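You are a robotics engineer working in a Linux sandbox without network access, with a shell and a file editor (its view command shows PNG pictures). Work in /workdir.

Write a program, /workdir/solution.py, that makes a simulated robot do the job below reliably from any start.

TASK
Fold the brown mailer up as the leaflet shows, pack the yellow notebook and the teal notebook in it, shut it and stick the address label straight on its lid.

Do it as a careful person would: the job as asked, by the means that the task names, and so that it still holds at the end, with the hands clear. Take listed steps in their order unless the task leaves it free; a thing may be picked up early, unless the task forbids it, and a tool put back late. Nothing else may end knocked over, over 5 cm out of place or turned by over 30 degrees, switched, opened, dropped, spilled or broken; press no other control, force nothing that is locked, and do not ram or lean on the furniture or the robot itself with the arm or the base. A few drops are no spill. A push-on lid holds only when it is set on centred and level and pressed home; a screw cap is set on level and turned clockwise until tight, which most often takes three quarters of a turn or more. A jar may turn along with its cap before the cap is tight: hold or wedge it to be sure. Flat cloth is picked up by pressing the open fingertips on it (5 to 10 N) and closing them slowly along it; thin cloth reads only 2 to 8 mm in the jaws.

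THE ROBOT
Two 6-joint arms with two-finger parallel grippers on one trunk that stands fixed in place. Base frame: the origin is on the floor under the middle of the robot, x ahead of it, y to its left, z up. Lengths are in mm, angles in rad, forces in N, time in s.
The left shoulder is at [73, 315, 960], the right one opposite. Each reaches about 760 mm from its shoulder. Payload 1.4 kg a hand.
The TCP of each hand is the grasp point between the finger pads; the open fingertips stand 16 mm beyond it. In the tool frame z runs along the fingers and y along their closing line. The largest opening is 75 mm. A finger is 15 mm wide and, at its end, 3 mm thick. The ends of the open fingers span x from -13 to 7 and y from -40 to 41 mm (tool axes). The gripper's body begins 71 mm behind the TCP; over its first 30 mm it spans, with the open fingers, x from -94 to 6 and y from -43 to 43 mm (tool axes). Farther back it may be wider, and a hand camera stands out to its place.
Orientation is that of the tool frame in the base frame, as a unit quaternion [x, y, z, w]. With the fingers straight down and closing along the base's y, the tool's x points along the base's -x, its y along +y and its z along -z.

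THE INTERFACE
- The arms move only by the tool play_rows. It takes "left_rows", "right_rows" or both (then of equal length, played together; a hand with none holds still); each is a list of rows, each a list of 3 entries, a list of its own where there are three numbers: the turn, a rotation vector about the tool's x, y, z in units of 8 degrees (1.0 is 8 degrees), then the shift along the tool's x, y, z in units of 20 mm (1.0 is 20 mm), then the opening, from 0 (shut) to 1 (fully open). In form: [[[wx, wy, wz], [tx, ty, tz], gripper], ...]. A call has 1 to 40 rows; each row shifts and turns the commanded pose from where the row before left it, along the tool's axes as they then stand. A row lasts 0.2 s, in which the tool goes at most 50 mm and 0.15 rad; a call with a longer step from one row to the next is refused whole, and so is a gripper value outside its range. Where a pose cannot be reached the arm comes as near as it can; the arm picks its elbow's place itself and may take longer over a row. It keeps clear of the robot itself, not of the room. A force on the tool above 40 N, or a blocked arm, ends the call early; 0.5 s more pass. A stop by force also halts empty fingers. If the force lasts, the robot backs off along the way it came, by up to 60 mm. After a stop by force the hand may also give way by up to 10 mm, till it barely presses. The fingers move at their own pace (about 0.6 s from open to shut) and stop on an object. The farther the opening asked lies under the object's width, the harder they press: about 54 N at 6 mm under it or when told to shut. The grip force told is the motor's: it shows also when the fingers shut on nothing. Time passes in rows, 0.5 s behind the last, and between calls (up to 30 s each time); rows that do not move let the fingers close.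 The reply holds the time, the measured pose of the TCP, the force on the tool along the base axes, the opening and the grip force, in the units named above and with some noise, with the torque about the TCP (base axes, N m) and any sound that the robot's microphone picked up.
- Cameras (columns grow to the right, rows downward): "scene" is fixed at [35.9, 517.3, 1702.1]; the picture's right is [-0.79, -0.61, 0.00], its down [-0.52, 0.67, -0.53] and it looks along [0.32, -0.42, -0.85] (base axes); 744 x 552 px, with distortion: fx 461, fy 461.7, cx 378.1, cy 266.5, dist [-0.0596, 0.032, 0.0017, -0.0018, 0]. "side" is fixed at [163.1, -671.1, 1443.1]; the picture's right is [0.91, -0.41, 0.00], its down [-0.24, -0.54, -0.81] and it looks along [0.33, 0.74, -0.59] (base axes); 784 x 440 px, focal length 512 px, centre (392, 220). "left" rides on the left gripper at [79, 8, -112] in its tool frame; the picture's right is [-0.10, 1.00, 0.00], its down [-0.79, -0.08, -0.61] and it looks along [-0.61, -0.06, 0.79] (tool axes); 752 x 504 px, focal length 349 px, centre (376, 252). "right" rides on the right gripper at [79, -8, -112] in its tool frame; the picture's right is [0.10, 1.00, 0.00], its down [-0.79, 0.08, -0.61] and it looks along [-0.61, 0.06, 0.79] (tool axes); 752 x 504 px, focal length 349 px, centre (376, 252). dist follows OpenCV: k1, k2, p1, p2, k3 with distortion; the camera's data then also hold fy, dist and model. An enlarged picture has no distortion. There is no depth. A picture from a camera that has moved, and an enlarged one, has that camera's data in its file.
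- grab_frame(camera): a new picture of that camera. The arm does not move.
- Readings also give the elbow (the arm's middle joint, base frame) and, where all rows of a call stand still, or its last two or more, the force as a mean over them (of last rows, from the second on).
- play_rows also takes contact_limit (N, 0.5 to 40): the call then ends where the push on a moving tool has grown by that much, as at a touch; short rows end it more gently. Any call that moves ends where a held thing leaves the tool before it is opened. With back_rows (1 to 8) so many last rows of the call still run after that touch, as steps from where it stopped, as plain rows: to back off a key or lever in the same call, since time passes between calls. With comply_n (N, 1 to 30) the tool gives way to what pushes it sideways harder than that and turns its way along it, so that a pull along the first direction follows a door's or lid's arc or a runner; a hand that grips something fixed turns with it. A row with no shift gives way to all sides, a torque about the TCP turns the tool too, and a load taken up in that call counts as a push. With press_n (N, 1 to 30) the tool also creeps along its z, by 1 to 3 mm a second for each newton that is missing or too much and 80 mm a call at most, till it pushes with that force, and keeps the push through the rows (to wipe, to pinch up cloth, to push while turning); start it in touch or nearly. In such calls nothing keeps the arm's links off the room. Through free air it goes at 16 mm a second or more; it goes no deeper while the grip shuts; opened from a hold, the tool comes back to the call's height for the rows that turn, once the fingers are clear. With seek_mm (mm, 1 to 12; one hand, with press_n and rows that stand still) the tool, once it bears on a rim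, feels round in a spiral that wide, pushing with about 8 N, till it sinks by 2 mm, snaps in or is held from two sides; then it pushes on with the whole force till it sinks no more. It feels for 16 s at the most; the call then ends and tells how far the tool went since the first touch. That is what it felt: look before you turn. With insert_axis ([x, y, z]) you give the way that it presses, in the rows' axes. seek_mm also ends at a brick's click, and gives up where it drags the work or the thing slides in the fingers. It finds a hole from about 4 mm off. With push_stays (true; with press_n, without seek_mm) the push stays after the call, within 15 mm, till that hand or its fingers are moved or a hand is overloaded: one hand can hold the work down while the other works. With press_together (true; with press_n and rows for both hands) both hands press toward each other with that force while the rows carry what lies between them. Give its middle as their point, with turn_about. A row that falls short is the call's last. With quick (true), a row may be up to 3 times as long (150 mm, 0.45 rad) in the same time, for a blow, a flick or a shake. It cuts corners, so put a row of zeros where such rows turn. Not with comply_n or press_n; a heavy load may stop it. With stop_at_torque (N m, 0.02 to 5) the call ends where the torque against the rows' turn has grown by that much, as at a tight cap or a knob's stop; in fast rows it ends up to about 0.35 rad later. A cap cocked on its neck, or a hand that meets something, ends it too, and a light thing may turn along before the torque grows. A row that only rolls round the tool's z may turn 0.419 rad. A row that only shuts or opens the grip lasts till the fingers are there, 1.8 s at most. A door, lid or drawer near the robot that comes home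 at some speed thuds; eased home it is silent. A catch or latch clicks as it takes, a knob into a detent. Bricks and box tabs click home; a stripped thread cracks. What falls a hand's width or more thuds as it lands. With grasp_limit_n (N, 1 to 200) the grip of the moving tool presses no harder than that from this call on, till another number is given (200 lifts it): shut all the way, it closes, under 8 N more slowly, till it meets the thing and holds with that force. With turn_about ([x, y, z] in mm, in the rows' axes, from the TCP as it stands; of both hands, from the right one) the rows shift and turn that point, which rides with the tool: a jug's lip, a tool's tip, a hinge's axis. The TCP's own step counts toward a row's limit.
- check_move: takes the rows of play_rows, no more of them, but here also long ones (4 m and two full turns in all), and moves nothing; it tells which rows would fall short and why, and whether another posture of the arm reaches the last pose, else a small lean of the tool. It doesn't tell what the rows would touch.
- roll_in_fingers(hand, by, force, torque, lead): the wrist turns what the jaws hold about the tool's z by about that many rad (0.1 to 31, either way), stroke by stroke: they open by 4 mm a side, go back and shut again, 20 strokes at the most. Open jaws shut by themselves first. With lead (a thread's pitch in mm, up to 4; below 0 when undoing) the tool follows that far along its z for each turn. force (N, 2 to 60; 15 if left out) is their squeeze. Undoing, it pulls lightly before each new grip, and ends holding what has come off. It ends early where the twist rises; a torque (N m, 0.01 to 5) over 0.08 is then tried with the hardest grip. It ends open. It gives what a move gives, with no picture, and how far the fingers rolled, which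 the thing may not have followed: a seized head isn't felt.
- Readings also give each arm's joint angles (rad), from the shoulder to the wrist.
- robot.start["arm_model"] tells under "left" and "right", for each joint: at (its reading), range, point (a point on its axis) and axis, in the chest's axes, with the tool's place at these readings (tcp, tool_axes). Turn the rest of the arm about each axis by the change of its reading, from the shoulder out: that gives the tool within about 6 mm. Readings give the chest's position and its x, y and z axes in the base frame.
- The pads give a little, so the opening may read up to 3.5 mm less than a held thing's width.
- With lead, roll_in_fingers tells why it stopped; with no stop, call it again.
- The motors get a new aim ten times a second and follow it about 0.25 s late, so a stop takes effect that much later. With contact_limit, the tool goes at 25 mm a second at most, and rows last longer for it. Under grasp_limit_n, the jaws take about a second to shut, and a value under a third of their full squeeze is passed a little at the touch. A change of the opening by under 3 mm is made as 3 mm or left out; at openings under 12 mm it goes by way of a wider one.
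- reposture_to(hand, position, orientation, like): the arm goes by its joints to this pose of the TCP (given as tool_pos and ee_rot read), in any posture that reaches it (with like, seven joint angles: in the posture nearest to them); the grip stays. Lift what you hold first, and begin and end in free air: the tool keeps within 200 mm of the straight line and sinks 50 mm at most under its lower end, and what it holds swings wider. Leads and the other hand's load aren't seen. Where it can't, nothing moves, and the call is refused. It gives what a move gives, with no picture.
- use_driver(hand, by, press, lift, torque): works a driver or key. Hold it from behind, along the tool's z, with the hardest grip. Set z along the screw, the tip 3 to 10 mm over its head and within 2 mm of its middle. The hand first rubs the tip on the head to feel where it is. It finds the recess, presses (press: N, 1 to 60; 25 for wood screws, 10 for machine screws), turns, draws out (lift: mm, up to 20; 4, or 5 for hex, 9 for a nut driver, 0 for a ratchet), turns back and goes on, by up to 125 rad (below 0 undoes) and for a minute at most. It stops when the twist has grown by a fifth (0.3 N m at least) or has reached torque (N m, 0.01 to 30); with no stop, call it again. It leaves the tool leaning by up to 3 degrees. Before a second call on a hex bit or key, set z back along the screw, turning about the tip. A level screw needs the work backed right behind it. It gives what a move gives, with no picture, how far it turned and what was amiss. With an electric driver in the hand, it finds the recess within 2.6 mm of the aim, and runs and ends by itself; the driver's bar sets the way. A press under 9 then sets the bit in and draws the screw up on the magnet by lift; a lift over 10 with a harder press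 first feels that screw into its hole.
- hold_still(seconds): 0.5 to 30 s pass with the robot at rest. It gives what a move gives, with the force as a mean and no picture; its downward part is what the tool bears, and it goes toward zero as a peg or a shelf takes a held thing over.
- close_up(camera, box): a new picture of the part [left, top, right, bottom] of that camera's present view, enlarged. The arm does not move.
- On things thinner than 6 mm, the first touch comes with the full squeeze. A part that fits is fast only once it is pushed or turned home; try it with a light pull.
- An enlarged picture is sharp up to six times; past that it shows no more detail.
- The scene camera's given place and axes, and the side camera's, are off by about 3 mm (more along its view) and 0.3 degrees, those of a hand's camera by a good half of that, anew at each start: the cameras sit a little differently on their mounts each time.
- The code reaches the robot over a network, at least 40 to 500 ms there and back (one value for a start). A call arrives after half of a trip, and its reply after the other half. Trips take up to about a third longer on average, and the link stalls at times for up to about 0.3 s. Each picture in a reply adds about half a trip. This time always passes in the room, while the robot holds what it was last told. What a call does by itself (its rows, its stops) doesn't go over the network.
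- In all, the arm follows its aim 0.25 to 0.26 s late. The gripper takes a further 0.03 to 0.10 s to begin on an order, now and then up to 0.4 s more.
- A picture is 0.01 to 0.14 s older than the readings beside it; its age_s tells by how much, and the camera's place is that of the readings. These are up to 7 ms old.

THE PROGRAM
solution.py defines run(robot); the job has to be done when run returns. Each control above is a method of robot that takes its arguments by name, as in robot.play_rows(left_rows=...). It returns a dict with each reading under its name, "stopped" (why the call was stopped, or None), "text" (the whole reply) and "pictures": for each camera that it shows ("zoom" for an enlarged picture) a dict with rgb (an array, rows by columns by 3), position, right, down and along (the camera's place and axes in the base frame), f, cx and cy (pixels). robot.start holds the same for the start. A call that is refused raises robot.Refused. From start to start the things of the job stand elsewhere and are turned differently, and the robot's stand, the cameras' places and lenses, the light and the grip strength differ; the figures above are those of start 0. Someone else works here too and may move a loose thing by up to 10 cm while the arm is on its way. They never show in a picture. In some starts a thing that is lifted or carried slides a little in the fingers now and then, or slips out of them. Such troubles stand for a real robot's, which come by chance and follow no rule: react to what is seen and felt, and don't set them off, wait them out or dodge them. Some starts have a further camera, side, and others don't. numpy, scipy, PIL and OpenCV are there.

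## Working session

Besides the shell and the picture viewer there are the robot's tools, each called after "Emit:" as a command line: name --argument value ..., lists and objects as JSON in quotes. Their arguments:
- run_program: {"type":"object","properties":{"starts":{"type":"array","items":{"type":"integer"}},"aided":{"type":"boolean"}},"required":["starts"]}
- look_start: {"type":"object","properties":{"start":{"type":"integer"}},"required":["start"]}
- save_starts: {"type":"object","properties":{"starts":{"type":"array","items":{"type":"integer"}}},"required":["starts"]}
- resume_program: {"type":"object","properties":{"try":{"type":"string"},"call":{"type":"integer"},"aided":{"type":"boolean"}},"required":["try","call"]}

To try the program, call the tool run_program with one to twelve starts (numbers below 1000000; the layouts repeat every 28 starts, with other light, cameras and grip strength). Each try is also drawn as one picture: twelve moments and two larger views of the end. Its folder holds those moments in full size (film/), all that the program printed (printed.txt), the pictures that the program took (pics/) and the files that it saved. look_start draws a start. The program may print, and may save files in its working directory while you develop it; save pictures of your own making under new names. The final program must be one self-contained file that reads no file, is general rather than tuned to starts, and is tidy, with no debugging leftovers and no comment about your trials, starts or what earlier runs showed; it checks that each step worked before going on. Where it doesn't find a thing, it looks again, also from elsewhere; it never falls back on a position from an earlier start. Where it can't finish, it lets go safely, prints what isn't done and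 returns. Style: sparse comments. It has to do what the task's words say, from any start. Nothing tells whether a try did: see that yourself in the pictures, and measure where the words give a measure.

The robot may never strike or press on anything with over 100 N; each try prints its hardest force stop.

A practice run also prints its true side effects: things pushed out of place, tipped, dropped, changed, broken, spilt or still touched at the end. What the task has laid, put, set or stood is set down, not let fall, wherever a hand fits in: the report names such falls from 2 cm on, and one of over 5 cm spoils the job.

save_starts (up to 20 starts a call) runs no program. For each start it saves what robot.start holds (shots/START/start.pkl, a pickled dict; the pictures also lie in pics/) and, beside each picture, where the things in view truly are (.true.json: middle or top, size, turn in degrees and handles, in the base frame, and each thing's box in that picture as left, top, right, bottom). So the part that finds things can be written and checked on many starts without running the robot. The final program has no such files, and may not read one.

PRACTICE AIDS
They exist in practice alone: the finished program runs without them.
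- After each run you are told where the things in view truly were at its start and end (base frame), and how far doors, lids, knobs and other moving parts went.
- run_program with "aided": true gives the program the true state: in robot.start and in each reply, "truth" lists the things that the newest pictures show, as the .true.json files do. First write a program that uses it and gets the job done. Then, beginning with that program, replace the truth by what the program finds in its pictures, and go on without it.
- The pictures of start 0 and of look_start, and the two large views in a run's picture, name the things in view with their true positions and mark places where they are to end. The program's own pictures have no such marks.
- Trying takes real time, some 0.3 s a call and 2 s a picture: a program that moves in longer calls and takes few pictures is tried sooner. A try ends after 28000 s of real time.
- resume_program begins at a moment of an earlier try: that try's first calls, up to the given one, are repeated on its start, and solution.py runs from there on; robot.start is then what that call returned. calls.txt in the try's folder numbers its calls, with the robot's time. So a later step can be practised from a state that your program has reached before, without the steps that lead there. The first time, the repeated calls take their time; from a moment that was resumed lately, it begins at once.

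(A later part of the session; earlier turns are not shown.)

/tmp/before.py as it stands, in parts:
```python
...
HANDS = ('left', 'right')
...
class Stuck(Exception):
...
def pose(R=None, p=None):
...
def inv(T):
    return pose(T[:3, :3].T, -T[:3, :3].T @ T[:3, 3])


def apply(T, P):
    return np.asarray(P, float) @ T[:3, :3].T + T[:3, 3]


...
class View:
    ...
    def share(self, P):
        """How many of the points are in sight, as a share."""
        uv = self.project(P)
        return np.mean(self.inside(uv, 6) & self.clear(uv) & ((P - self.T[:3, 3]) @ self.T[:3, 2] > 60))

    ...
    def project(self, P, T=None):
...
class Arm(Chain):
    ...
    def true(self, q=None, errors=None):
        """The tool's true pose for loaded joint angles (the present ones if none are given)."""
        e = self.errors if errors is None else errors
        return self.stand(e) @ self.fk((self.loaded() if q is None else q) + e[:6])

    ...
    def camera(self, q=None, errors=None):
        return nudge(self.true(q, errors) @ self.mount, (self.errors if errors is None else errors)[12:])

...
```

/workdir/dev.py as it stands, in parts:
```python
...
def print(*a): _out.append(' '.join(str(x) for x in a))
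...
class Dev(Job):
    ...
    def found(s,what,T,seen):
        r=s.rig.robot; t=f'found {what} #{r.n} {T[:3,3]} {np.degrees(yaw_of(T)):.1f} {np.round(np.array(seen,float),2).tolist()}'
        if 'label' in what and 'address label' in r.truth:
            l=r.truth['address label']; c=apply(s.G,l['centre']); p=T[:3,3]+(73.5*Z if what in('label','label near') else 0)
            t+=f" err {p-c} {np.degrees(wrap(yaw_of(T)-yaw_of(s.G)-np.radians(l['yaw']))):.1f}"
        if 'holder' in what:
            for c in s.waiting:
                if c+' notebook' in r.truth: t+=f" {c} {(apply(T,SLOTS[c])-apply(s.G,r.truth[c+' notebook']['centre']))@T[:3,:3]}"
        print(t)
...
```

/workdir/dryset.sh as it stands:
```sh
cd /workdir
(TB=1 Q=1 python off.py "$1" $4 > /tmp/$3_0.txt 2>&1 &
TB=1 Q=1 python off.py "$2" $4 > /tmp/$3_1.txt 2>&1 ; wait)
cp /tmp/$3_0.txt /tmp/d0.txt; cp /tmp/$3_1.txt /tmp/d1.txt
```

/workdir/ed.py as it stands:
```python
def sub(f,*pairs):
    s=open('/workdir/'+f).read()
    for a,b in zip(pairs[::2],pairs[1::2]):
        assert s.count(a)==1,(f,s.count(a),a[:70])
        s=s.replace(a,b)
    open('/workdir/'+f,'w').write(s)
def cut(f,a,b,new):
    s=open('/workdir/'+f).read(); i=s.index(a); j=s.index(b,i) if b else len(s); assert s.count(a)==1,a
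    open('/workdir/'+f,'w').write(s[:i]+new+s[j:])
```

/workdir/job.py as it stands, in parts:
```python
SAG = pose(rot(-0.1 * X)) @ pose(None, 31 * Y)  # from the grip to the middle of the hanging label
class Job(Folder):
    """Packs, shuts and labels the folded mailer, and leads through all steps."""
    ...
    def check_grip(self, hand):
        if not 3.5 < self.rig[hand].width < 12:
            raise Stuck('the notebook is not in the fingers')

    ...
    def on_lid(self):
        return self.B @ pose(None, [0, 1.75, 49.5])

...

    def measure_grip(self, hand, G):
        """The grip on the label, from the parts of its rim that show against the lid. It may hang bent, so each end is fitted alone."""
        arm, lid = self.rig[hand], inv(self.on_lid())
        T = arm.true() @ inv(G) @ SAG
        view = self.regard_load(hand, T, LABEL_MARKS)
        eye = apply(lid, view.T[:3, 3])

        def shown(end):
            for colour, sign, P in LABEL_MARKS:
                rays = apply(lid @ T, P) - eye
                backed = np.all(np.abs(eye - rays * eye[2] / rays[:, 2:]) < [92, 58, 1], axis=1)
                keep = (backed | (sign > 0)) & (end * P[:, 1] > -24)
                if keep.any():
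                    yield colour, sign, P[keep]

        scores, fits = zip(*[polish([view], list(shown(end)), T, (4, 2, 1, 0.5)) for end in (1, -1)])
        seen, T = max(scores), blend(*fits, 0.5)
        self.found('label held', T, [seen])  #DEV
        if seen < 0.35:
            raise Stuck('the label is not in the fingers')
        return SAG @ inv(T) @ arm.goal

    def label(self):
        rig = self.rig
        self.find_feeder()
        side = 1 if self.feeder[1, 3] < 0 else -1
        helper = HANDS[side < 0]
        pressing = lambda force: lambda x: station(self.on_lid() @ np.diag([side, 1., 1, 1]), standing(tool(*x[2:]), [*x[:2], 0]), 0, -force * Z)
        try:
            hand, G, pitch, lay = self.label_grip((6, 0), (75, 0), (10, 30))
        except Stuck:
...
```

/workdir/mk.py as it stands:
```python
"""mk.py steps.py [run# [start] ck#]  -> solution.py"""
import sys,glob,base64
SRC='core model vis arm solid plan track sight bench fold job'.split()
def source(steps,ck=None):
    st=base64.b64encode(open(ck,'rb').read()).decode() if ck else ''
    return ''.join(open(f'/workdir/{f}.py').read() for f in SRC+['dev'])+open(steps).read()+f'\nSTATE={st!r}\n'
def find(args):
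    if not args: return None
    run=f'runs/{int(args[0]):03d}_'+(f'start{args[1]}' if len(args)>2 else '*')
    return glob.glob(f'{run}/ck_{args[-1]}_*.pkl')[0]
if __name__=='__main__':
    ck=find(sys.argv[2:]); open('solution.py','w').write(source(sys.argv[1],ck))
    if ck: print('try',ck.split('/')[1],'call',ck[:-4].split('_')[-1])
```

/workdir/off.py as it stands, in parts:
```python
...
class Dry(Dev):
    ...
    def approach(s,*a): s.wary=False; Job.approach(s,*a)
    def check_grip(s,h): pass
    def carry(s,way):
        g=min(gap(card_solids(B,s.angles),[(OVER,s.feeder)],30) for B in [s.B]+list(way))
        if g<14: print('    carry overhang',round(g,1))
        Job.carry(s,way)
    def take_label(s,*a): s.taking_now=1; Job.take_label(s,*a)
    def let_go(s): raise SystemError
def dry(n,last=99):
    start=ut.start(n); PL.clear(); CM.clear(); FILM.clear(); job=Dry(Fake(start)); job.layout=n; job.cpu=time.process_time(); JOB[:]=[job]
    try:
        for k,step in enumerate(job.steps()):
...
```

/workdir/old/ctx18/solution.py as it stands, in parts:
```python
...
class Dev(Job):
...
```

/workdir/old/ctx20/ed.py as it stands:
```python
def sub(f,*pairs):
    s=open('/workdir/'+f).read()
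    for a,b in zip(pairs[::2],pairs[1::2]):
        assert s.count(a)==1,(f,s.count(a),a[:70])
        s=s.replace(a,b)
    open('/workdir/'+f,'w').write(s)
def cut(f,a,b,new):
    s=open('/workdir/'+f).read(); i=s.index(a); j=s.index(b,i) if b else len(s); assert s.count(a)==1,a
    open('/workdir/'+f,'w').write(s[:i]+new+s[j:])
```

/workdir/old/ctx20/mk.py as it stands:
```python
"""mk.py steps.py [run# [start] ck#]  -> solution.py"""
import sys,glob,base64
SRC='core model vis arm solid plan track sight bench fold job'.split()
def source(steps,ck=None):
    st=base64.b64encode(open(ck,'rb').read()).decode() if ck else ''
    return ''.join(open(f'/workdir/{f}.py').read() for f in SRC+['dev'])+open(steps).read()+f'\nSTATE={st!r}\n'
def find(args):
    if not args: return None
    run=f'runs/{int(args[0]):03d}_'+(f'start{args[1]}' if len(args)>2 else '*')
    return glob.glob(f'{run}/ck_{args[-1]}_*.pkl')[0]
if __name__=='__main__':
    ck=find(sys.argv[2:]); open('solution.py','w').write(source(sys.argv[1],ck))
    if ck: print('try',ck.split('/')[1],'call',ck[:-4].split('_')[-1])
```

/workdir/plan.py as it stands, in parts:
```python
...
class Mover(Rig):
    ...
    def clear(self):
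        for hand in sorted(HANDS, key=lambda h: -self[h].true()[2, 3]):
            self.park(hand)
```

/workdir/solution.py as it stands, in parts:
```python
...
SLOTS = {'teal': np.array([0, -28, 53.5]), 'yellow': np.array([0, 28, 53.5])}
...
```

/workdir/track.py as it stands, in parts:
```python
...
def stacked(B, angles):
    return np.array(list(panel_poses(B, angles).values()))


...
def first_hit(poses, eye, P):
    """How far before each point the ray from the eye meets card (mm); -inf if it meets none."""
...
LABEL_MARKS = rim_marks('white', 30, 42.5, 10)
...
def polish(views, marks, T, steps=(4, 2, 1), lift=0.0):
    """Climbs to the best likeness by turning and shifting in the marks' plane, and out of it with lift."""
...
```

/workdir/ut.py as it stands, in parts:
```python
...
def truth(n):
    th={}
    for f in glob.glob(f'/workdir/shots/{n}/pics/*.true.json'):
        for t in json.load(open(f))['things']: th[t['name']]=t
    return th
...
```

```bash
cd /workdir && python - <<'E'
from ed import *
sub('job.py','''                keep = (backed | (sign > 0)) & (end * P[:, 1] > -24)
''','''                keep = (backed | (sign > 0)) & (end * P[:, 1] > -24) & view.clear(view.project(apply(T, P)))
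''')
E
python /tmp/lt.py 2>&1 | grep -v stuck | cut -c1-200
```

```text
124443  | 0.86   1.5   0.7 -0.6 (far  3.5 near -2.0) | 0.83   1.2  -0.0 -0.0 (far  3.0 near -3.0) | 0.86   1.2   1.6  0.9 (far  5.0 near -1.9) | 0.84   1.1   0.3  0.8 (far  3.3 near -2.7)
140340  | 0.95   1.0  -0.3 -0.6 (far  1.5 near -2.0) | 0.96   1.0  -1.1 -0.3 (far  0.4 near -2.5) | 0.93   1.5   0.1 -0.3 (far  2.0 near -1.9) | 0.93   1.2  -0.4 -0.3 (far  1.3 near -2.2)
21758   | 0.89   3.4  -3.5 -3.2 (far -1.0 near -6.0) | 0.90   4.8   6.4 -1.7 (far -2.1 near 14.9) | 0.88   4.0  -3.0 -2.0 (far -0.0 near -5.9) | 0.89   3.7  -3.6 -3.2 (far -1.1 near -6.1)
276533  | 0.92   0.2   1.3 -0.6 (far  3.0 near -0.5) | 0.93  -0.5   1.0 -1.4 (far  2.5 near -0.5) | 0.92   0.5   1.5 -0.0 (far  4.0 near -1.0) | 0.93   0.3   0.9  0.3 (far  3.2 near -1.3)
28054   | 0.85   0.5   4.0  0.6 (far  9.0 near -1.0) | 0.83   0.0   2.5  1.1 (far  7.5 near -2.5) | 0.86   0.2   4.5  1.7 (far 10.0 near -1.0) | 0.84  -0.0   3.2  1.4 (far  8.7 near -2.2)
339402  | 0.91   3.8  -1.0 -0.0 (far  1.5 near -3.5) | 0.93   3.2   6.0  0.9 (far  0.5 near 11.5) | 0.92   3.7  -0.5 -0.0 (far  2.5 near -3.5) | 0.92   3.5  -1.3 -0.0 (far  1.4 near -4.0)
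420006  | 0.90   2.2   9.2 -2.9 (far 14.2 near  4.2) | 0.91   3.1  10.7 -2.3 (far 13.0 near  8.5) | 0.88   2.8  18.6 -4.6 (far 14.9 near 22.4) | 0.85   2.5   8.0 -5.5 (far 13.5 near  2.5)
565664  | 0.90   2.0  -1.7  0.6 (far  0.5 near -4.0) | 0.91   3.0   5.0  0.3 (far -0.5 near 10.5) | 0.91   2.8  -0.7 -0.3 (far  1.5 near -3.0) | 0.90   2.8  -1.8 -0.0 (far  0.4 near -4.0)
65663   | 0.86  -0.8  -2.2 -0.3 (far -0.5 near -4.0) | 0.88  -0.5   3.7 -0.9 (far -1.5 near  9.0) | 0.89  -0.5  -2.0 -1.4 (far  1.1 near -5.0) | 0.86  -0.9  -2.3 -0.6 (far -0.3 near -4.3)
707071  | 0.89  -1.8   7.0 -0.6 (far 10.0 near  4.0) | 0.90  -1.0   6.7 -0.6 (far  9.0 near  4.5) | 0.85  -2.0  -5.6 -1.4 (far -11.0 near -0.3) | 0.90  -1.8   4.5 -1.2 (far 10.2 near -1.2)
8995    | 0.93   4.4  -3.0 -2.3 (far -2.5 near -3.5) | 0.92   4.5   6.2  0.6 (far -3.5 near 16.0) | 0.94   4.2  -2.2 -1.7 (far -1.0 near -3.5) | 0.94   4.2  -3.6 -0.6 (far -2.6 near -4.6)
```

```bash
cd /workdir && cat > /tmp/e2.py <<'E'
import sys; sys.path.insert(0,'/workdir')
from ed import *
s=open('job.py').read()
a=s.index("    def measure_grip(self, hand, G):"); b=s.index("    def label(self):")
s=s[:a]+'''    def measure_grip(self, hand, G):
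        """The grip on the label, from the parts of its rim that show against the lid."""
        arm, lid = self.rig[hand], inv(self.on_lid())
        T, marks = arm.true() @ inv(G) @ SAG, []
        view = self.regard_load(hand, T, LABEL_MARKS)
        eye = apply(lid, view.T[:3, 3])
        for colour, sign, P in LABEL_MARKS:
            rays = apply(lid @ T, P) - eye
            keep = (sign > 0) | np.all(np.abs(eye - rays * eye[2] / rays[:, 2:]) < [92, 58, 1], axis=1)
            marks += [(colour, sign, P[keep])] if keep.any() else []
        seen, found = polish([view], marks, T, (4, 2, 1, 0.5))
        found = found @ pose(None, -(inv(T) @ found)[1, 3] / 2 * Y)  # half of a shift along it comes of how it hangs
        self.found('label held', found, [seen, *(inv(T) @ found)[:2, 3]])  #DEV
        if seen < 0.3:
            raise Stuck('the label is not in the fingers')
        return SAG @ inv(found) @ arm.goal

'''+s[b:]
open('job.py','w').write(s)
E
python /tmp/e2.py; sed -i 's/ (far {.*)"/"/' /tmp/lt.py; python /tmp/lt.py 2>&1 | grep -v stuck | cut -c1-200
python - <<'E'
import sys; sys.path.insert(0,'/workdir')
from ed import *
sub('dev.py','''        if 'holder' in what:
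''','''        if what[:5]=='held ' and what[5:]+' notebook' in r.truth: t+=f" err {(T[:3,3]-apply(s.G,r.truth[what[5:]+' notebook']['centre']))@T[:3,:3]}"
        if 'holder' in what:
''')
sub('off.py','''    def check_grip(s,h): pass
''','''    def check_grip(s,h): pass
    def regard_load(s,hand,T,marks,views=()):
        v=Job.regard_load(s,hand,T,marks,views); P=apply(T,np.vstack([P for *_,P in marks]))
        print('    load view',round(v.share(P),2),'lid',np.mean(first_hit(stacked(s.B,s.angles),v.T[:3,3],P)>2).round(2),apply(inv(s.B),v.T[:3,3]).round()); return v
    def bed(s,colour):
        global likeness
        likeness=lambda v,m,T:1 if len(m[0][2])>20 or (os.environ.get('SWEEP') and s.wary and np.sign(m[0][2][0,0])==(1 if s.packed else -1)) else -1
        Job.bed(s,colour); likeness=lambda *a:1
        h=HANDS[int(s.holder[1,3]<0)]; print('    bed view',apply(inv(s.B),s.rig[h].camera()[:3,3]).round())
''')
E
SWEEP=1 bash dryset.sh "8" "26" a; bash dsum.sh 200 | grep -v "no way\|pinched.*table"; cat dsum.sh
```

```text
124443  | 0.65   1.0   1.5 -1.1 | 0.65   1.5   5.0 -0.6 | 0.64   0.9  -1.2 -1.1 | 0.65   1.4   1.4 -0.6
140340  | 0.73   1.0   0.5 -1.1 | 0.74   1.0   3.5  0.0 | 0.72   1.5  -2.2 -0.6 | 0.73   1.2   0.2 -0.0
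21758   | 0.66   4.4  -0.8 -2.3 | 0.67   4.6   2.0 -2.9 | 0.65   4.8  -3.5 -2.3 | 0.66   4.7  -0.8 -2.9
276533  | 0.73  -0.1   1.8 -1.7 | 0.74   0.0   4.5 -1.7 | 0.80  -1.5  -1.5 -0.0 | 0.75  -1.3   1.5 -0.0
28054   | 0.62  -0.5   4.5 -0.6 | 0.64  -0.0   6.7 -0.6 | 0.62  -1.1   1.8 -0.6 | 0.62  -0.3   4.2 -0.6
339402  | 0.73   4.0   0.3 -0.6 | 0.75   3.5   3.2 -0.0 | 0.72   4.0  -2.2 -0.0 | 0.73   3.6   0.2 -0.0
420006  | 0.54   2.6   7.2 -4.6 | 0.59   1.7  10.6 -3.4 | 0.54   1.7   4.5 -3.4 | 0.55   2.1   7.4 -2.9
565664  | 0.72   3.5   0.0 -0.0 | 0.74   3.0   2.7 -0.6 | 0.72   3.5  -3.0 -0.0 | 0.72   3.2   0.2 -0.0
65663   | 0.68  -1.0   0.0 -0.0 | 0.70  -0.9   2.7 -1.1 | 0.67  -1.0  -3.2 -0.0 | 0.69  -0.8  -0.3 -0.6
707071  | 0.71  -1.6   5.0 -1.1 | 0.72  -2.0   8.0 -1.1 | 0.71  -1.7   2.3 -1.1 | 0.72  -1.5   4.9 -2.3
8995    | 0.66   4.0  -1.3 -0.6 | 0.66   4.5   1.7  0.0 | 0.66   3.9  -4.2 -1.1 | 0.67   4.1  -1.3 -0.6
######## 8
rim 313.5 wall 614
settle [419.  160.  -77.1] 26009 -> [415 105 170] 17 8
settle [ 402.9  138.8 -130.6] 14049 -> [415 105 170] 12 10
settle [413.2 110.1 178.9] 79 -> [415 105 170] 6 12
    pried !! {'right overhang': 8.9}
    pried !! {'right overhang': 8.9}
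settle [414.7 105.8 171.3] 30255 -> [400  90 270] 23 27
    load view 0.86 lid 0.01 [118.  -1. 431.]
    bed view [ -89. -118.  171.]
== lay the teal notebook flat 1 #199 t=655 cpu=68
    bed view [-45. -86. 281.]
    load view 0.77 lid 0.01 [122. -30. 426.]
    bed view [  73. -119.  171.]
== lay the yellow notebook flat 1 #226 t=757 cpu=75
    bed view [-37. -43. 357.]
settle [400.  90. -90.] 1493 -> [400   0 270] 4 2
    load view 0.83 lid 0.0 [ 44.   4. 296.]
######## 26
rim 253.5 wall 445
settle [467.9 -70.6 -38.8] 13253 -> [415 -75  30] 114 297
settle [435.7 -99.8  11.2] 979 -> [415 -75  30] 101 299
    why left [-50.   0.  28.] [{'twist': -21}, {'reach': -92}]
    under !! {'cmd stand': -0.4, 'left stand': -2.7}
settle [418.1 -78.7  27.2] 21802 -> [370  60 300] 55 129
settle [370.  60. -60.] 4996 -> [355 -75 270] 109 401
settle [355. -75. -90.] 101 -> [370 -90 240] 80 450
settle [ 370.  -90. -120.] 42 -> [400 -15 270] 7 2
    load view 0.78 lid 0.01 [ 64.  21. 403.]
    bed view [ -89. -117.  171.]
== lay the teal notebook flat 1 #214 t=683 cpu=120
    bed view [ -81. -147.  312.]
    load view 0.82 lid 0.01 [ 56. -39. 434.]
    bed view [  64. -136.  136.]
== lay the yellow notebook flat 1 #242 t=784 cpu=129
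    bed view [ -99. -116.  328.]
    why right [ 53.1 -21.   37.9] [{'j3': 9, 'feeder': 8}, {'j3': 8}, {'j6': 9}]
    why right [ 53.4 -20.7  40.3] [{'feeder': 8}, {'j3': 9}, {'j6': 8}, {}, {}, {}]
    load view 0.81 lid 0.0 [-47. -28. 372.]
cat /tmp/d0.txt /tmp/d1.txt | grep -v '^== .* 0 #' | grep -v -- '-> None' | sed -E "s/'(left|right) table': -1\.[0-9],? ?//; s/'(left|right) slack': -?[0-9]\.[0-9],? ?//g" | grep -v '!! {}' | cut -c1-${1:-230}
```

```bash
cd /workdir && python - <<'E'
import ut, numpy as np, glob, random
modes={8:'',26:'',9:'off',2:'off',5:'raw',6:'raw',14:'off',15:'',18:'',10:'',27:'off',21:'raw'}
tab=[(np.round(np.r_[ut.truth(n)['brown mailer']['centre'][:2],ut.truth(n)['teal notebook']['centre'][:2]]).tolist(),m) for n,m in modes.items()]
open('st_inj.py','w').write(f'''Dev.HELP=False
MODES={tab!r}
_fh=Dev.find_holder
def find_holder(s,views=()):
    _fh(s,views); t=s.rig.robot.truth
    if len(views) and not hasattr(s,'mode'):
        here=np.r_[s.B[:2,3],apply(s.holder,SLOTS['teal'])[:2]]; s.mode=min(MODES,key=lambda m:np.abs(here-m[0]).sum())[1]; print('MODE',s.mode)
    elif not len(views) and s.mode:
        s.holder=s.holder@pose(None,X*(25 if len(s.waiting)==2 else -25))
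Dev.find_holder=find_holder
def measure_hold(s,hand,colour):
    hold=Job.measure_hold(s,hand,colour); print('hold',np.array(hold))
    return (hold[0],0) if s.mode=='raw' else hold
Dev.measure_hold=measure_hold
''')
used={int(d.split('start')[1]) for d in glob.glob('runs/*_start*')}
random.seed(21); out=[]
for n in modes:
    while True:
        k=28*random.randrange(100,35000)+n
        if k not in used: out.append(k); break
print(out)
E
python mk.py st_inj.py && python -c "import ast;ast.parse(open('solution.py').read())"
```

```text
[305488, 769830, 769897, 518898, 881949, 399174, 873782, 943167, 339686, 929638, 970871, 435981]
```

Emit:
run_program --starts '[305488,769830,769897,518898,881949,399174,873782,943167,339686,929638,970871,435981]' --aided true

```text
start 305488: the program ran to its end; ended at 1548 s after 550 calls; force stops 0; side effects: none; picture: runs/080_start305488/film.png
truly, at the start (base frame, mm): brown mailer middle [419.0, 160.0, 761.0], turned -77.0 degrees; yellow notebook middle [644.0, 431.0, 815.0], turned 0.0 degrees; brown mailer inside top [423.0, 161.0, 763.0], turned -77.0 degrees; teal notebook middle [625.0, 378.0, 815.0], turned 0.0 degrees; address label middle [530.0, -225.0, 835.0], turned -101.0 degrees; brown mailer left front ear middle [309.0, 260.0, 761.0], turned to -0.0 degrees (shut 90.0, open 0.0); brown mailer left outer wall middle [392.0, 279.0, 761.0], turned to 0.0 degrees (shut 90.0, open 0.0); brown mailer left wall top middle [386.0, 306.0, 761.0], turned to 0.0 degrees (shut 90.0, open 0.0); brown mailer left inner wall middle [379.0, 332.0, 761.0], turned to 0.0 degrees (shut 90.0, open 0.0); brown mailer right front ear middle [364.0, 22.0, 761.0], turned to -0.0 degrees (shut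 90.0, open 0.0); brown mailer left back ear middle [475.0, 298.0, 761.0], turned to 0.0 degrees (shut 90.0, open 0.0); brown mailer front wall middle [335.0, 141.0, 761.0], turned to 0.0 degrees (shut 90.0, open 0.0); brown mailer right wall top middle [453.0, 14.0, 761.0], turned to 0.0 degrees (shut 90.0, open 0.0); brown mailer right outer wall middle [447.0, 41.0, 761.0], turned to 0.0 degrees (shut 90.0, open 0.0); brown mailer right inner wall middle [459.0, -12.0, 761.0], turned to 0.0 degrees (shut 90.0, open 0.0); brown mailer back wall middle [504.0, 180.0, 761.0], turned to -0.0 degrees (shut 90.0, open 0.0)
truly, at the end (base frame, mm): brown mailer middle [391.0, -11.0, 761.0], turned -91.0 degrees; yellow notebook middle [404.0, -18.0, 774.0], turned -1.0 degrees; brown mailer inside top [395.0, -11.0, 763.0], turned -91.0 degrees; teal notebook middle [404.0, -16.0, 767.0], turned -1.0 degrees; address label middle [394.0, -13.0, 809.0], turned -91.0 degrees; brown mailer right wall top middle [388.0, -106.0, 810.0], turned to 80.3 degrees (shut 90.0, open 0.0); brown mailer right front ear middle [353.0, -105.0, 785.0], turned to 89.5 degrees (shut 90.0, open 0.0); brown mailer right outer wall middle [388.0, -109.0, 786.0], turned to 89.5 degrees (shut 90.0, open 0.0); brown mailer right inner wall middle [389.0, -102.0, 787.0], turned to 98.7 degrees (shut 90.0, open 0.0); brown mailer right lid wing middle [387.0, -97.0, 790.0], turned to 92.5 degrees (shut 90.0, open 0.0); brown mailer left wall top middle [393.0, 84.0, 810.0], turned to 79.9 degrees (shut 90.0, open 0.0); brown mailer left front ear middle [358.0, 85.0, 785.0], turned to 89.5 degrees (shut 90.0, open 0.0); brown mailer right back ear middle [423.0, -107.0, 784.0], turned to 89.6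 degrees (shut 90.0, open 0.0); brown mailer left outer wall middle [393.0, 88.0, 786.0], turned to 89.5 degrees (shut 90.0, open 0.0); label feeder middle [569.0, -233.0, 797.0], turned -101.0 degrees; brown mailer left inner wall middle [393.0, 80.0, 787.0], turned to 99.1 degrees (shut 90.0, open 0.0)
truly, parts that move: brown mailer left front ear turns from 90 (shut) to 0 (open) degrees: -0 at the start, -27 to 147 on the way, 89.5 at the end; brown mailer left outer wall turns from 90 (shut) to 0 (open) degrees: 0 at the start, -0.1 to 90.6 on the way, 89.5 at the end; brown mailer left wall top turns from 90 (shut) to 0 (open) degrees: 0 at the start, 0 to 98.9 on the way, 79.9 at the end; brown mailer left inner wall turns from 90 (shut) to 0 (open) degrees: 0 at the start, -0.1 to 110.5 on the way, 99.1 at the end; brown mailer right front ear turns from 90 (shut) to 0 (open) degrees: -0 at the start, -27 to 142.4 on the way, 89.5 at the end; brown mailer left back ear turns from 90 (shut) to 0 (open) degrees: 0 at the start, -13.2 to 146.9 on the way, 89.6 at the end; brown mailer front wall turns from 90 (shut) to 0 (open) degrees: 0 at the start, 0 to 145.8 on the way, 89.2 at the end; brown mailer right wall top turns from 90 (shut) to 0 (open) degrees: 0 at the start, -0.3 to 98.1 on the way, 80.3 at the end

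start 769830: the program ran to its end; ended at 1650 s after 594 calls; force stops 0; side effects: none; picture: runs/080_start769830/film.png
truly, at the start (base frame, mm): brown mailer middle [468.0, -71.0, 761.0], turned -39.0 degrees; yellow notebook middle [450.0, 269.0, 815.0], turned 0.0 degrees; brown mailer inside top [470.0, -67.0, 763.0], turned -39.0 degrees; teal notebook middle [471.0, 218.0, 815.0], turned 0.0 degrees; address label middle [381.0, -324.0, 835.0], turned -61.0 degrees; brown mailer left front ear middle [319.0, -61.0, 761.0], turned to -0.0 degrees (shut 90.0, open 0.0); brown mailer front wall middle [414.0, -138.0, 761.0], turned to 0.0 degrees (shut 90.0, open 0.0); brown mailer left outer wall middle [372.0, 6.0, 761.0], turned to 0.0 degrees (shut 90.0, open 0.0); label feeder middle [417.0, -305.0, 797.0], turned -61.0 degrees; brown mailer left wall top middle [351.0, 23.0, 761.0], turned to 0.0 degrees (shut 90.0, open 0.0); brown mailer left inner wall middle [330.0, 40.0, 761.0], turned to 0.0 degrees (shut 90.0, open 0.0); brown mailer right front ear middle [510.0, -214.0, 761.0], turned to -0.0 degrees (shut 90.0, open 0.0); brown mailer left back ear middle [426.0, 73.0, 761.0], turned to 0.0 degrees (shut 90.0, open 0.0); brown mailer back wall middle [522.0, -3.0, 761.0], turned to -0.0 degrees (shut 90.0, open 0.0); brown mailer right outer wall middle [564.0, -147.0, 761.0], turned to 0.0 degrees (shut 90.0, open 0.0); brown mailer right wall top middle [585.0, -164.0, 761.0], turned to 0.0 degrees (shut 90.0, open 0.0)
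truly, at the end (base frame, mm): brown mailer middle [400.0, -22.0, 761.0], turned -94.0 degrees; yellow notebook middle [414.0, -22.0, 774.0], turned -4.0 degrees; brown mailer inside top [404.0, -22.0, 763.0], turned -94.0 degrees; teal notebook middle [414.0, -24.0, 767.0], turned -4.0 degrees; address label middle [402.0, -18.0, 809.0], turned -94.0 degrees; label feeder middle [417.0, -305.0, 797.0], turned -61.0 degrees; sample holder middle [461.0, 266.0, 776.0], turned -77.0 degrees; brown mailer right wall top middle [393.0, -117.0, 810.0], turned to 89.6 degrees (shut 90.0, open 0.0); brown mailer right front ear middle [358.0, -114.0, 785.0], turned to 89.5 degrees (shut 90.0, open 0.0); brown mailer right outer wall middle [393.0, -120.0, 786.0], turned to 89.4 degrees (shut 90.0, open 0.0); brown mailer right inner wall middle [394.0, -113.0, 786.0], turned to 89.6 degrees (shut 90.0, open 0.0); brown mailer right lid wing middle [393.0, -109.0, 790.0], turned to 88.6 degrees (shut 90.0, open 0.0); brown mailer right back ear middle [428.0, -119.0, 784.0], turned to 89.6 degrees (shut 90.0, open 0.0); brown mailer left wall top middle [407.0, 73.0, 810.0], turned to 80.3 degrees (shut 90.0, open 0.0); brown mailer left front ear middle [372.0, 76.0, 785.0], turned to 89.5 degrees (shut 90.0, open 0.0); brown mailer left outer wall middle [408.0, 77.0, 786.0], turned to 89.5 degrees (shut 90.0, open 0.0)
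truly, parts that move: brown mailer left front ear turns from 90 (shut) to 0 (open) degrees: -0 at the start, -27 to 155 on the way, 89.5 at the end; brown mailer front wall turns from 90 (shut) to 0 (open) degrees: 0 at the start, 0 to 145.8 on the way, 89.3 at the end; brown mailer left outer wall turns from 90 (shut) to 0 (open) degrees: 0 at the start, -0.1 to 90.6 on the way, 89.5 at the end; brown mailer left wall top turns from 90 (shut) to 0 (open) degrees: 0 at the start, -0.1 to 98.8 on the way, 80.3 at the end; brown mailer left inner wall turns from 90 (shut) to 0 (open) degrees: 0 at the start, -0.5 to 109.9 on the way, 98.7 at the end; brown mailer right front ear turns from 90 (shut) to 0 (open) degrees: -0 at the start, -27 to 151.7 on the way, 89.5 at the end; brown mailer left back ear turns from 90 (shut) to 0 (open) degrees: 0 at the start, -31.9 to 145.5 on the way, 89.6 at the end; brown mailer back wall turns from 90 (shut) to 0 (open) degrees: -0 at the start, -0 to 147.5 on the way, 91.3 at the end

start 769897: the program ran to its end; ended at 1363 s after 528 calls; force stops 0; side effects: none; picture: runs/080_start769897/film.png
truly, at the start (base frame, mm): brown mailer middle [427.0, 75.0, 761.0], turned -117.0 degrees; yellow notebook middle [500.0, 472.0, 815.0], turned 180.0 degrees; brown mailer inside top [431.0, 73.0, 763.0], turned -117.0 degrees; teal notebook middle [481.0, 419.0, 815.0], turned 180.0 degrees; address label middle [403.0, -283.0, 835.0], turned -74.0 degrees; label feeder middle [442.0, -272.0, 797.0], turned -74.0 degrees; sample holder middle [490.0, 445.0, 776.0], turned -110.0 degrees; brown mailer right inner wall middle [347.0, -83.0, 761.0], turned to 0.0 degrees (shut 90.0, open 0.0);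 brown mailer right wall top middle [359.0, -59.0, 761.0], turned to 0.0 degrees (shut 90.0, open 0.0); brown mailer right back ear middle [448.0, -73.0, 761.0], turned to 0.0 degrees (shut 90.0, open 0.0); brown mailer right outer wall middle [372.0, -34.0, 761.0], turned to 0.0 degrees (shut 90.0, open 0.0); brown mailer left front ear middle [406.0, 222.0, 761.0], turned to -0.0 degrees (shut 90.0, open 0.0); brown mailer right lid wing middle [535.0, -97.0, 761.0], turned to 0.0 degrees (shut 90.0, open 0.0)
truly, at the end (base frame, mm): brown mailer middle [391.0, -12.0, 761.0], turned -90.0 degrees; yellow notebook middle [405.0, -15.0, 774.0], turned 0.0 degrees; brown mailer inside top [395.0, -12.0, 763.0], turned -90.0 degrees; teal notebook middle [405.0, -15.0, 767.0], turned 0.0 degrees; address label middle [397.0, -14.0, 809.0], turned -89.0 degrees; label feeder middle [442.0, -272.0, 797.0], turned -74.0 degrees; sample holder middle [490.0, 445.0, 776.0], turned -110.0 degrees; brown mailer right wall top middle [392.0, -107.0, 810.0], turned to 88.4 degrees (shut 90.0, open 0.0); brown mailer right front ear middle [356.0, -107.0, 785.0], turned to 89.5 degrees (shut 90.0, open 0.0); brown mailer right outer wall middle [392.0, -110.0, 786.0], turned to 89.4 degrees (shut 90.0, open 0.0); brown mailer right inner wall middle [392.0, -103.0, 786.0], turned to 90.7 degrees (shut 90.0, open 0.0); brown mailer right lid wing middle [390.0, -98.0, 790.0], turned to 91.4 degrees (shut 90.0, open 0.0); brown mailer left wall top middle [391.0, 83.0, 810.0], turned to 89.3 degrees (shut 90.0, open 0.0); brown mailer left front ear middle [356.0, 83.0, 785.0], turned to 89.5 degrees (shut 90.0, open 0.0); brown mailer right back ear middle [426.0, -107.0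, 784.0], turned to 89.6 degrees (shut 90.0, open 0.0); brown mailer left outer wall middle [391.0, 87.0, 786.0], turned to 89.4 degrees (shut 90.0, open 0.0)
truly, parts that move: brown mailer right inner wall turns from 90 (shut) to 0 (open) degrees: 0 at the start, 0 to 108.5 on the way, 90.7 at the end; brown mailer right wall top turns from 90 (shut) to 0 (open) degrees: 0 at the start, -0.1 to 98.6 on the way, 88.4 at the end; brown mailer right back ear turns from 90 (shut) to 0 (open) degrees: 0 at the start, -36.8 to 147.9 on the way, 89.6 at the end; brown mailer right outer wall turns from 90 (shut) to 0 (open) degrees: 0 at the start, -0.1 to 90.6 on the way, 89.4 at the end; brown mailer left front ear turns from 90 (shut) to 0 (open) degrees: -0 at the start, -27.7 to 151.4 on the way, 89.5 at the end; brown mailer right lid wing turns from 90 (shut) to 0 (open) degrees: 0 at the start, -0.8 to 153.4 on the way, 91.4 at the end; brown mailer left inner wall turns from 90 (shut) to 0 (open) degrees: 0 at the start, 0 to 110.3 on the way, 89.8 at the end; brown mailer left wall top turns from 90 (shut) to 0 (open) degrees: 0 at the start, -0.1 to 98.8 on the way, 89.3 at the end

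start 518898: the program ran to its end; ended at 1555 s after 563 calls; force stops 0; side effects: none; picture: runs/080_start518898/film.png
truly, at the start (base frame, mm): brown mailer middle [470.0, 18.0, 761.0], turned 169.0 degrees; yellow notebook middle [559.0, 251.0, 815.0], turned 0.0 degrees; brown mailer inside top [470.0, 14.0, 763.0], turned 169.0 degrees; teal notebook middle [550.0, 196.0, 815.0], turned 0.0 degrees; address label middle [411.0, -460.0, 835.0], turned -84.0 degrees; brown mailer right lid wing middle [336.0, -134.0, 761.0], turned to 0.0 degrees (shut 90.0, open 0.0); brown mailer right back ear middle [335.0, -44.0, 761.0], turned to 0.0 degrees (shut 90.0, open 0.0); brown mailer right front ear middle [366.0, 124.0, 761.0], turned to -0.0 degrees (shut 90.0, open 0.0); brown mailer lid middle [439.0, -151.0, 761.0], turned to -0.0 degrees (shut 90.0, open 0.0); brown mailer right inner wall middle [297.0, 50.0, 761.0], turned to 0.0 degrees (shut 90.0, open 0.0); brown mailer right wall top middle [323.0, 45.0, 761.0], turned to 0.0 degrees (shut 90.0, open 0.0); brown mailer tuck flap middle [424.0, -231.0, 761.0], turned to -0.0 degrees (shut 90.0, open 0.0); brown mailer right outer wall middle [350.0, 40.0, 761.0], turned to 0.0 degrees (shut 90.0, open 0.0); brown mailer back wall middle [454.0, -68.0, 761.0], turned to -0.0 degrees (shut 90.0, open 0.0); brown mailer front wall middle [486.0, 102.0, 761.0], turned to 0.0 degrees (shut 90.0, open 0.0); brown mailer left lid wing middle [541.0, -173.0, 761.0], turned to 0.0 degrees (shut 90.0, open 0.0)
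truly, at the end (base frame, mm): brown mailer middle [399.0, -91.0, 761.0], turned -92.0 degrees; yellow notebook middle [413.0, -91.0, 774.0], turned -2.0 degrees; brown mailer inside top [403.0, -91.0, 763.0], turned -92.0 degrees; teal notebook middle [413.0, -94.0, 767.0], turned -2.0 degrees; address label middle [404.0, -88.0, 809.0], turned -91.0 degrees; label feeder middle [451.0, -456.0, 797.0], turned -84.0 degrees; brown mailer right wall top middle [396.0, -186.0, 810.0], turned to 79.7 degrees (shut 90.0, open 0.0); brown mailer right front ear middle [361.0, -185.0, 785.0], turned to 89.5 degrees (shut 90.0, open 0.0); brown mailer right outer wall middle [396.0, -189.0, 786.0], turned to 89.5 degrees (shut 90.0, open 0.0); brown mailer right inner wall middle [396.0, -182.0, 787.0], turned to 99.3 degrees (shut 90.0, open 0.0); brown mailer right lid wing middle [395.0, -178.0, 790.0], turned to 90.9 degrees (shut 90.0, open 0.0); brown mailer right back ear middle [431.0, -187.0, 784.0], turned to 89.6 degrees (shut 90.0, open 0.0); brown mailer lid middle [400.0, -91.0, 807.0], turned to 90.9 degrees (shut 90.0, open 0.0); brown mailer front wall middle [337.0, -89.0, 785.0], turned to 89.2 degrees (shut 90.0, open 0.0); brown mailer tuck flap middle [340.0, -89.0, 784.0], turned to 88.6 degrees (shut 90.0, open 0.0); sample holder middle [554.0, 224.0, 776.0], turned -99.0 degrees
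truly, parts that move: brown mailer right lid wing turns from 90 (shut) to 0 (open) degrees: 0 at the start, -1.3 to 152.7 on the way, 90.9 at the end; brown mailer right back ear turns from 90 (shut) to 0 (open) degrees: 0 at the start, -27.9 to 143.6 on the way, 89.6 at the end; brown mailer right front ear turns from 90 (shut) to 0 (open) degrees: -0 at the start, -20.6 to 147.1 on the way, 89.5 at the end; brown mailer lid turns from 90 (shut) to 0 (open) degrees: -0 at the start, -4.3 to 90.9 on the way, 90.9 at the end; brown mailer right inner wall turns from 90 (shut) to 0 (open) degrees: 0 at the start, -0.1 to 107.5 on the way, 99.3 at the end; brown mailer right wall top turns from 90 (shut) to 0 (open) degrees: 0 at the start, -0.2 to 97.5 on the way, 79.7 at the end; brown mailer tuck flap turns from 90 (shut) to 0 (open) degrees: -0 at the start, -0 to 140 on the way, 88.6 at the end; brown mailer right outer wall turns from 90 (shut) to 0 (open) degrees: 0 at the start, -0.1 to 90.6 on the way, 89.5 at the end

start 881949: the program ran to its end; ended at 1435 s after 549 calls; force stops 0; side effects: none; picture: runs/080_start881949/film.png
truly, at the start (base frame, mm): brown mailer middle [493.0, -44.0, 761.0], turned 16.0 degrees; yellow notebook middle [459.0, 349.0, 815.0], turned 0.0 degrees; brown mailer inside top [492.0, -40.0, 763.0], turned 16.0 degrees; teal notebook middle [489.0, 302.0, 815.0], turned 0.0 degrees; address label middle [493.0, -323.0, 835.0], turned -75.0 degrees; brown mailer left inner wall middle [324.0, -94.0, 761.0], turned to 0.0 degrees (shut 90.0, open 0.0); brown mailer left lid wing middle [344.0, 93.0, 761.0], turned to 0.0 degrees (shut 90.0, open 0.0); brown mailer left wall top middle [350.0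, -86.0, 761.0], turned to 0.0 degrees (shut 90.0, open 0.0); brown mailer left outer wall middle [376.0, -79.0, 761.0], turned to 0.0 degrees (shut 90.0, open 0.0); brown mailer left front ear middle [400.0, -160.0, 761.0], turned to -0.0 degrees (shut 90.0, open 0.0); brown mailer tuck flap middle [422.0, 198.0, 761.0], turned to -0.0 degrees (shut 90.0, open 0.0); brown mailer lid middle [445.0, 120.0, 761.0], turned to -0.0 degrees (shut 90.0, open 0.0); brown mailer left back ear middle [352.0, 3.0, 761.0], turned to 0.0 degrees (shut 90.0, open 0.0); brown mailer back wall middle [469.0, 39.0, 761.0], turned to -0.0 degrees (shut 90.0, open 0.0); brown mailer front wall middle [518.0, -127.0, 761.0], turned to 0.0 degrees (shut 90.0, open 0.0); sample holder middle [474.0, 326.0, 776.0], turned -58.0 degrees
truly, at the end (base frame, mm): brown mailer middle [419.0, -52.0, 761.0], turned -81.0 degrees; yellow notebook middle [431.0, -65.0, 774.0], turned 8.0 degrees; brown mailer inside top [423.0, -51.0, 763.0], turned -81.0 degrees; teal notebook middle [429.0, -35.0, 767.0], turned 9.0 degrees; address label middle [426.0, -52.0, 825.0], turned -81.0 degrees; sample holder middle [473.0, 327.0, 776.0], turned -58.0 degrees; label feeder middle [532.0, -313.0, 797.0], turned -75.0 degrees; brown mailer right wall top middle [433.0, -146.0, 810.0], turned to 79.7 degrees (shut 90.0, open 0.0); brown mailer right lid wing middle [428.0, -139.0, 808.0], turned to 88.4 degrees (shut 90.0, open 0.0); brown mailer right outer wall middle [434.0, -149.0, 786.0], turned to 89.5 degrees (shut 90.0, open 0.0); brown mailer right inner wall middle [433.0, -142.0, 787.0], turned to 99.3 degrees (shut 90.0, open 0.0); brown mailer right back ear middle [468.0, -141.0, 784.0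], turned to 89.6 degrees (shut 90.0, open 0.0); brown mailer tuck flap middle [361.0, -61.0, 818.0], turned to 99.2 degrees (shut 90.0, open 0.0); brown mailer front wall middle [357.0, -61.0, 785.0], turned to 89.1 degrees (shut 90.0, open 0.0); brown mailer lid middle [421.0, -52.0, 824.0], turned to 74.6 degrees (shut 90.0, open 0.0); brown mailer left wall top middle [405.0, 42.0, 810.0], turned to 85.5 degrees (shut 90.0, open 0.0)
truly, parts that move: brown mailer left inner wall turns from 90 (shut) to 0 (open) degrees: 0 at the start, -0.1 to 110.5 on the way, 93.6 at the end; brown mailer left lid wing turns from 90 (shut) to 0 (open) degrees: 0 at the start, -1.6 to 154.5 on the way, 90.7 at the end; brown mailer left wall top turns from 90 (shut) to 0 (open) degrees: 0 at the start, -0.1 to 98.6 on the way, 85.5 at the end; brown mailer left outer wall turns from 90 (shut) to 0 (open) degrees: 0 at the start, -0.1 to 90.6 on the way, 89.4 at the end; brown mailer left front ear turns from 90 (shut) to 0 (open) degrees: -0 at the start, -18.4 to 149 on the way, 89.5 at the end; brown mailer tuck flap turns from 90 (shut) to 0 (open) degrees: -0 at the start, -1.1 to 140.6 on the way, 99.2 at the end; brown mailer lid turns from 90 (shut) to 0 (open) degrees: -0 at the start, -5 to 88.9 on the way, 74.6 at the end; brown mailer left back ear turns from 90 (shut) to 0 (open) degrees: 0 at the start, -27.9 to 145.1 on the way, 89.5 at the end

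start 399174: the program ran to its end; ended at 1518 s after 568 calls; force stops 0; side effects: none; picture: runs/080_start399174/film.png
truly, at the start (base frame, mm): brown mailer middle [353.0, 106.0, 761.0], turned -68.0 degrees; yellow notebook middle [351.0, 426.0, 815.0], turned 0.0 degrees; brown mailer inside top [357.0, 107.0, 763.0], turned -68.0 degrees; teal notebook middle [318.0, 380.0, 815.0], turned 0.0 degrees; address label middle [470.0, -310.0, 835.0], turned -94.0 degrees; brown mailer left inner wall middle [287.0, 270.0, 761.0], turned to 0.0 degrees (shut 90.0, open 0.0); brown mailer left wall top middle [297.0, 245.0, 761.0], turned to 0.0 degrees (shut 90.0, open 0.0); brown mailer right front ear middle [320.0, -39.0, 761.0], turned to -0.0 degrees (shut 90.0, open 0.0); brown mailer left outer wall middle [307.0, 220.0, 761.0], turned to 0.0 degrees (shut 90.0, open 0.0); brown mailer front wall middle [273.0, 74.0, 761.0], turned to 0.0 degrees (shut 90.0, open 0.0); brown mailer left back ear middle [386.0, 251.0, 761.0], turned to 0.0 degrees (shut 90.0, open 0.0); brown mailer left front ear middle [228.0, 187.0, 761.0], turned to -0.0 degrees (shut 90.0, open 0.0); sample holder middle [335.0, 403.0, 776.0], turned -125.0 degrees; brown mailer right outer wall middle [399.0, -8.0, 761.0], turned to 0.0 degrees (shut 90.0, open 0.0); brown mailer right wall top middle [410.0, -33.0, 761.0], turned to 0.0 degrees (shut 90.0, open 0.0); brown mailer right inner wall middle [420.0, -58.0, 761.0], turned to 0.0 degrees (shut 90.0, open 0.0)
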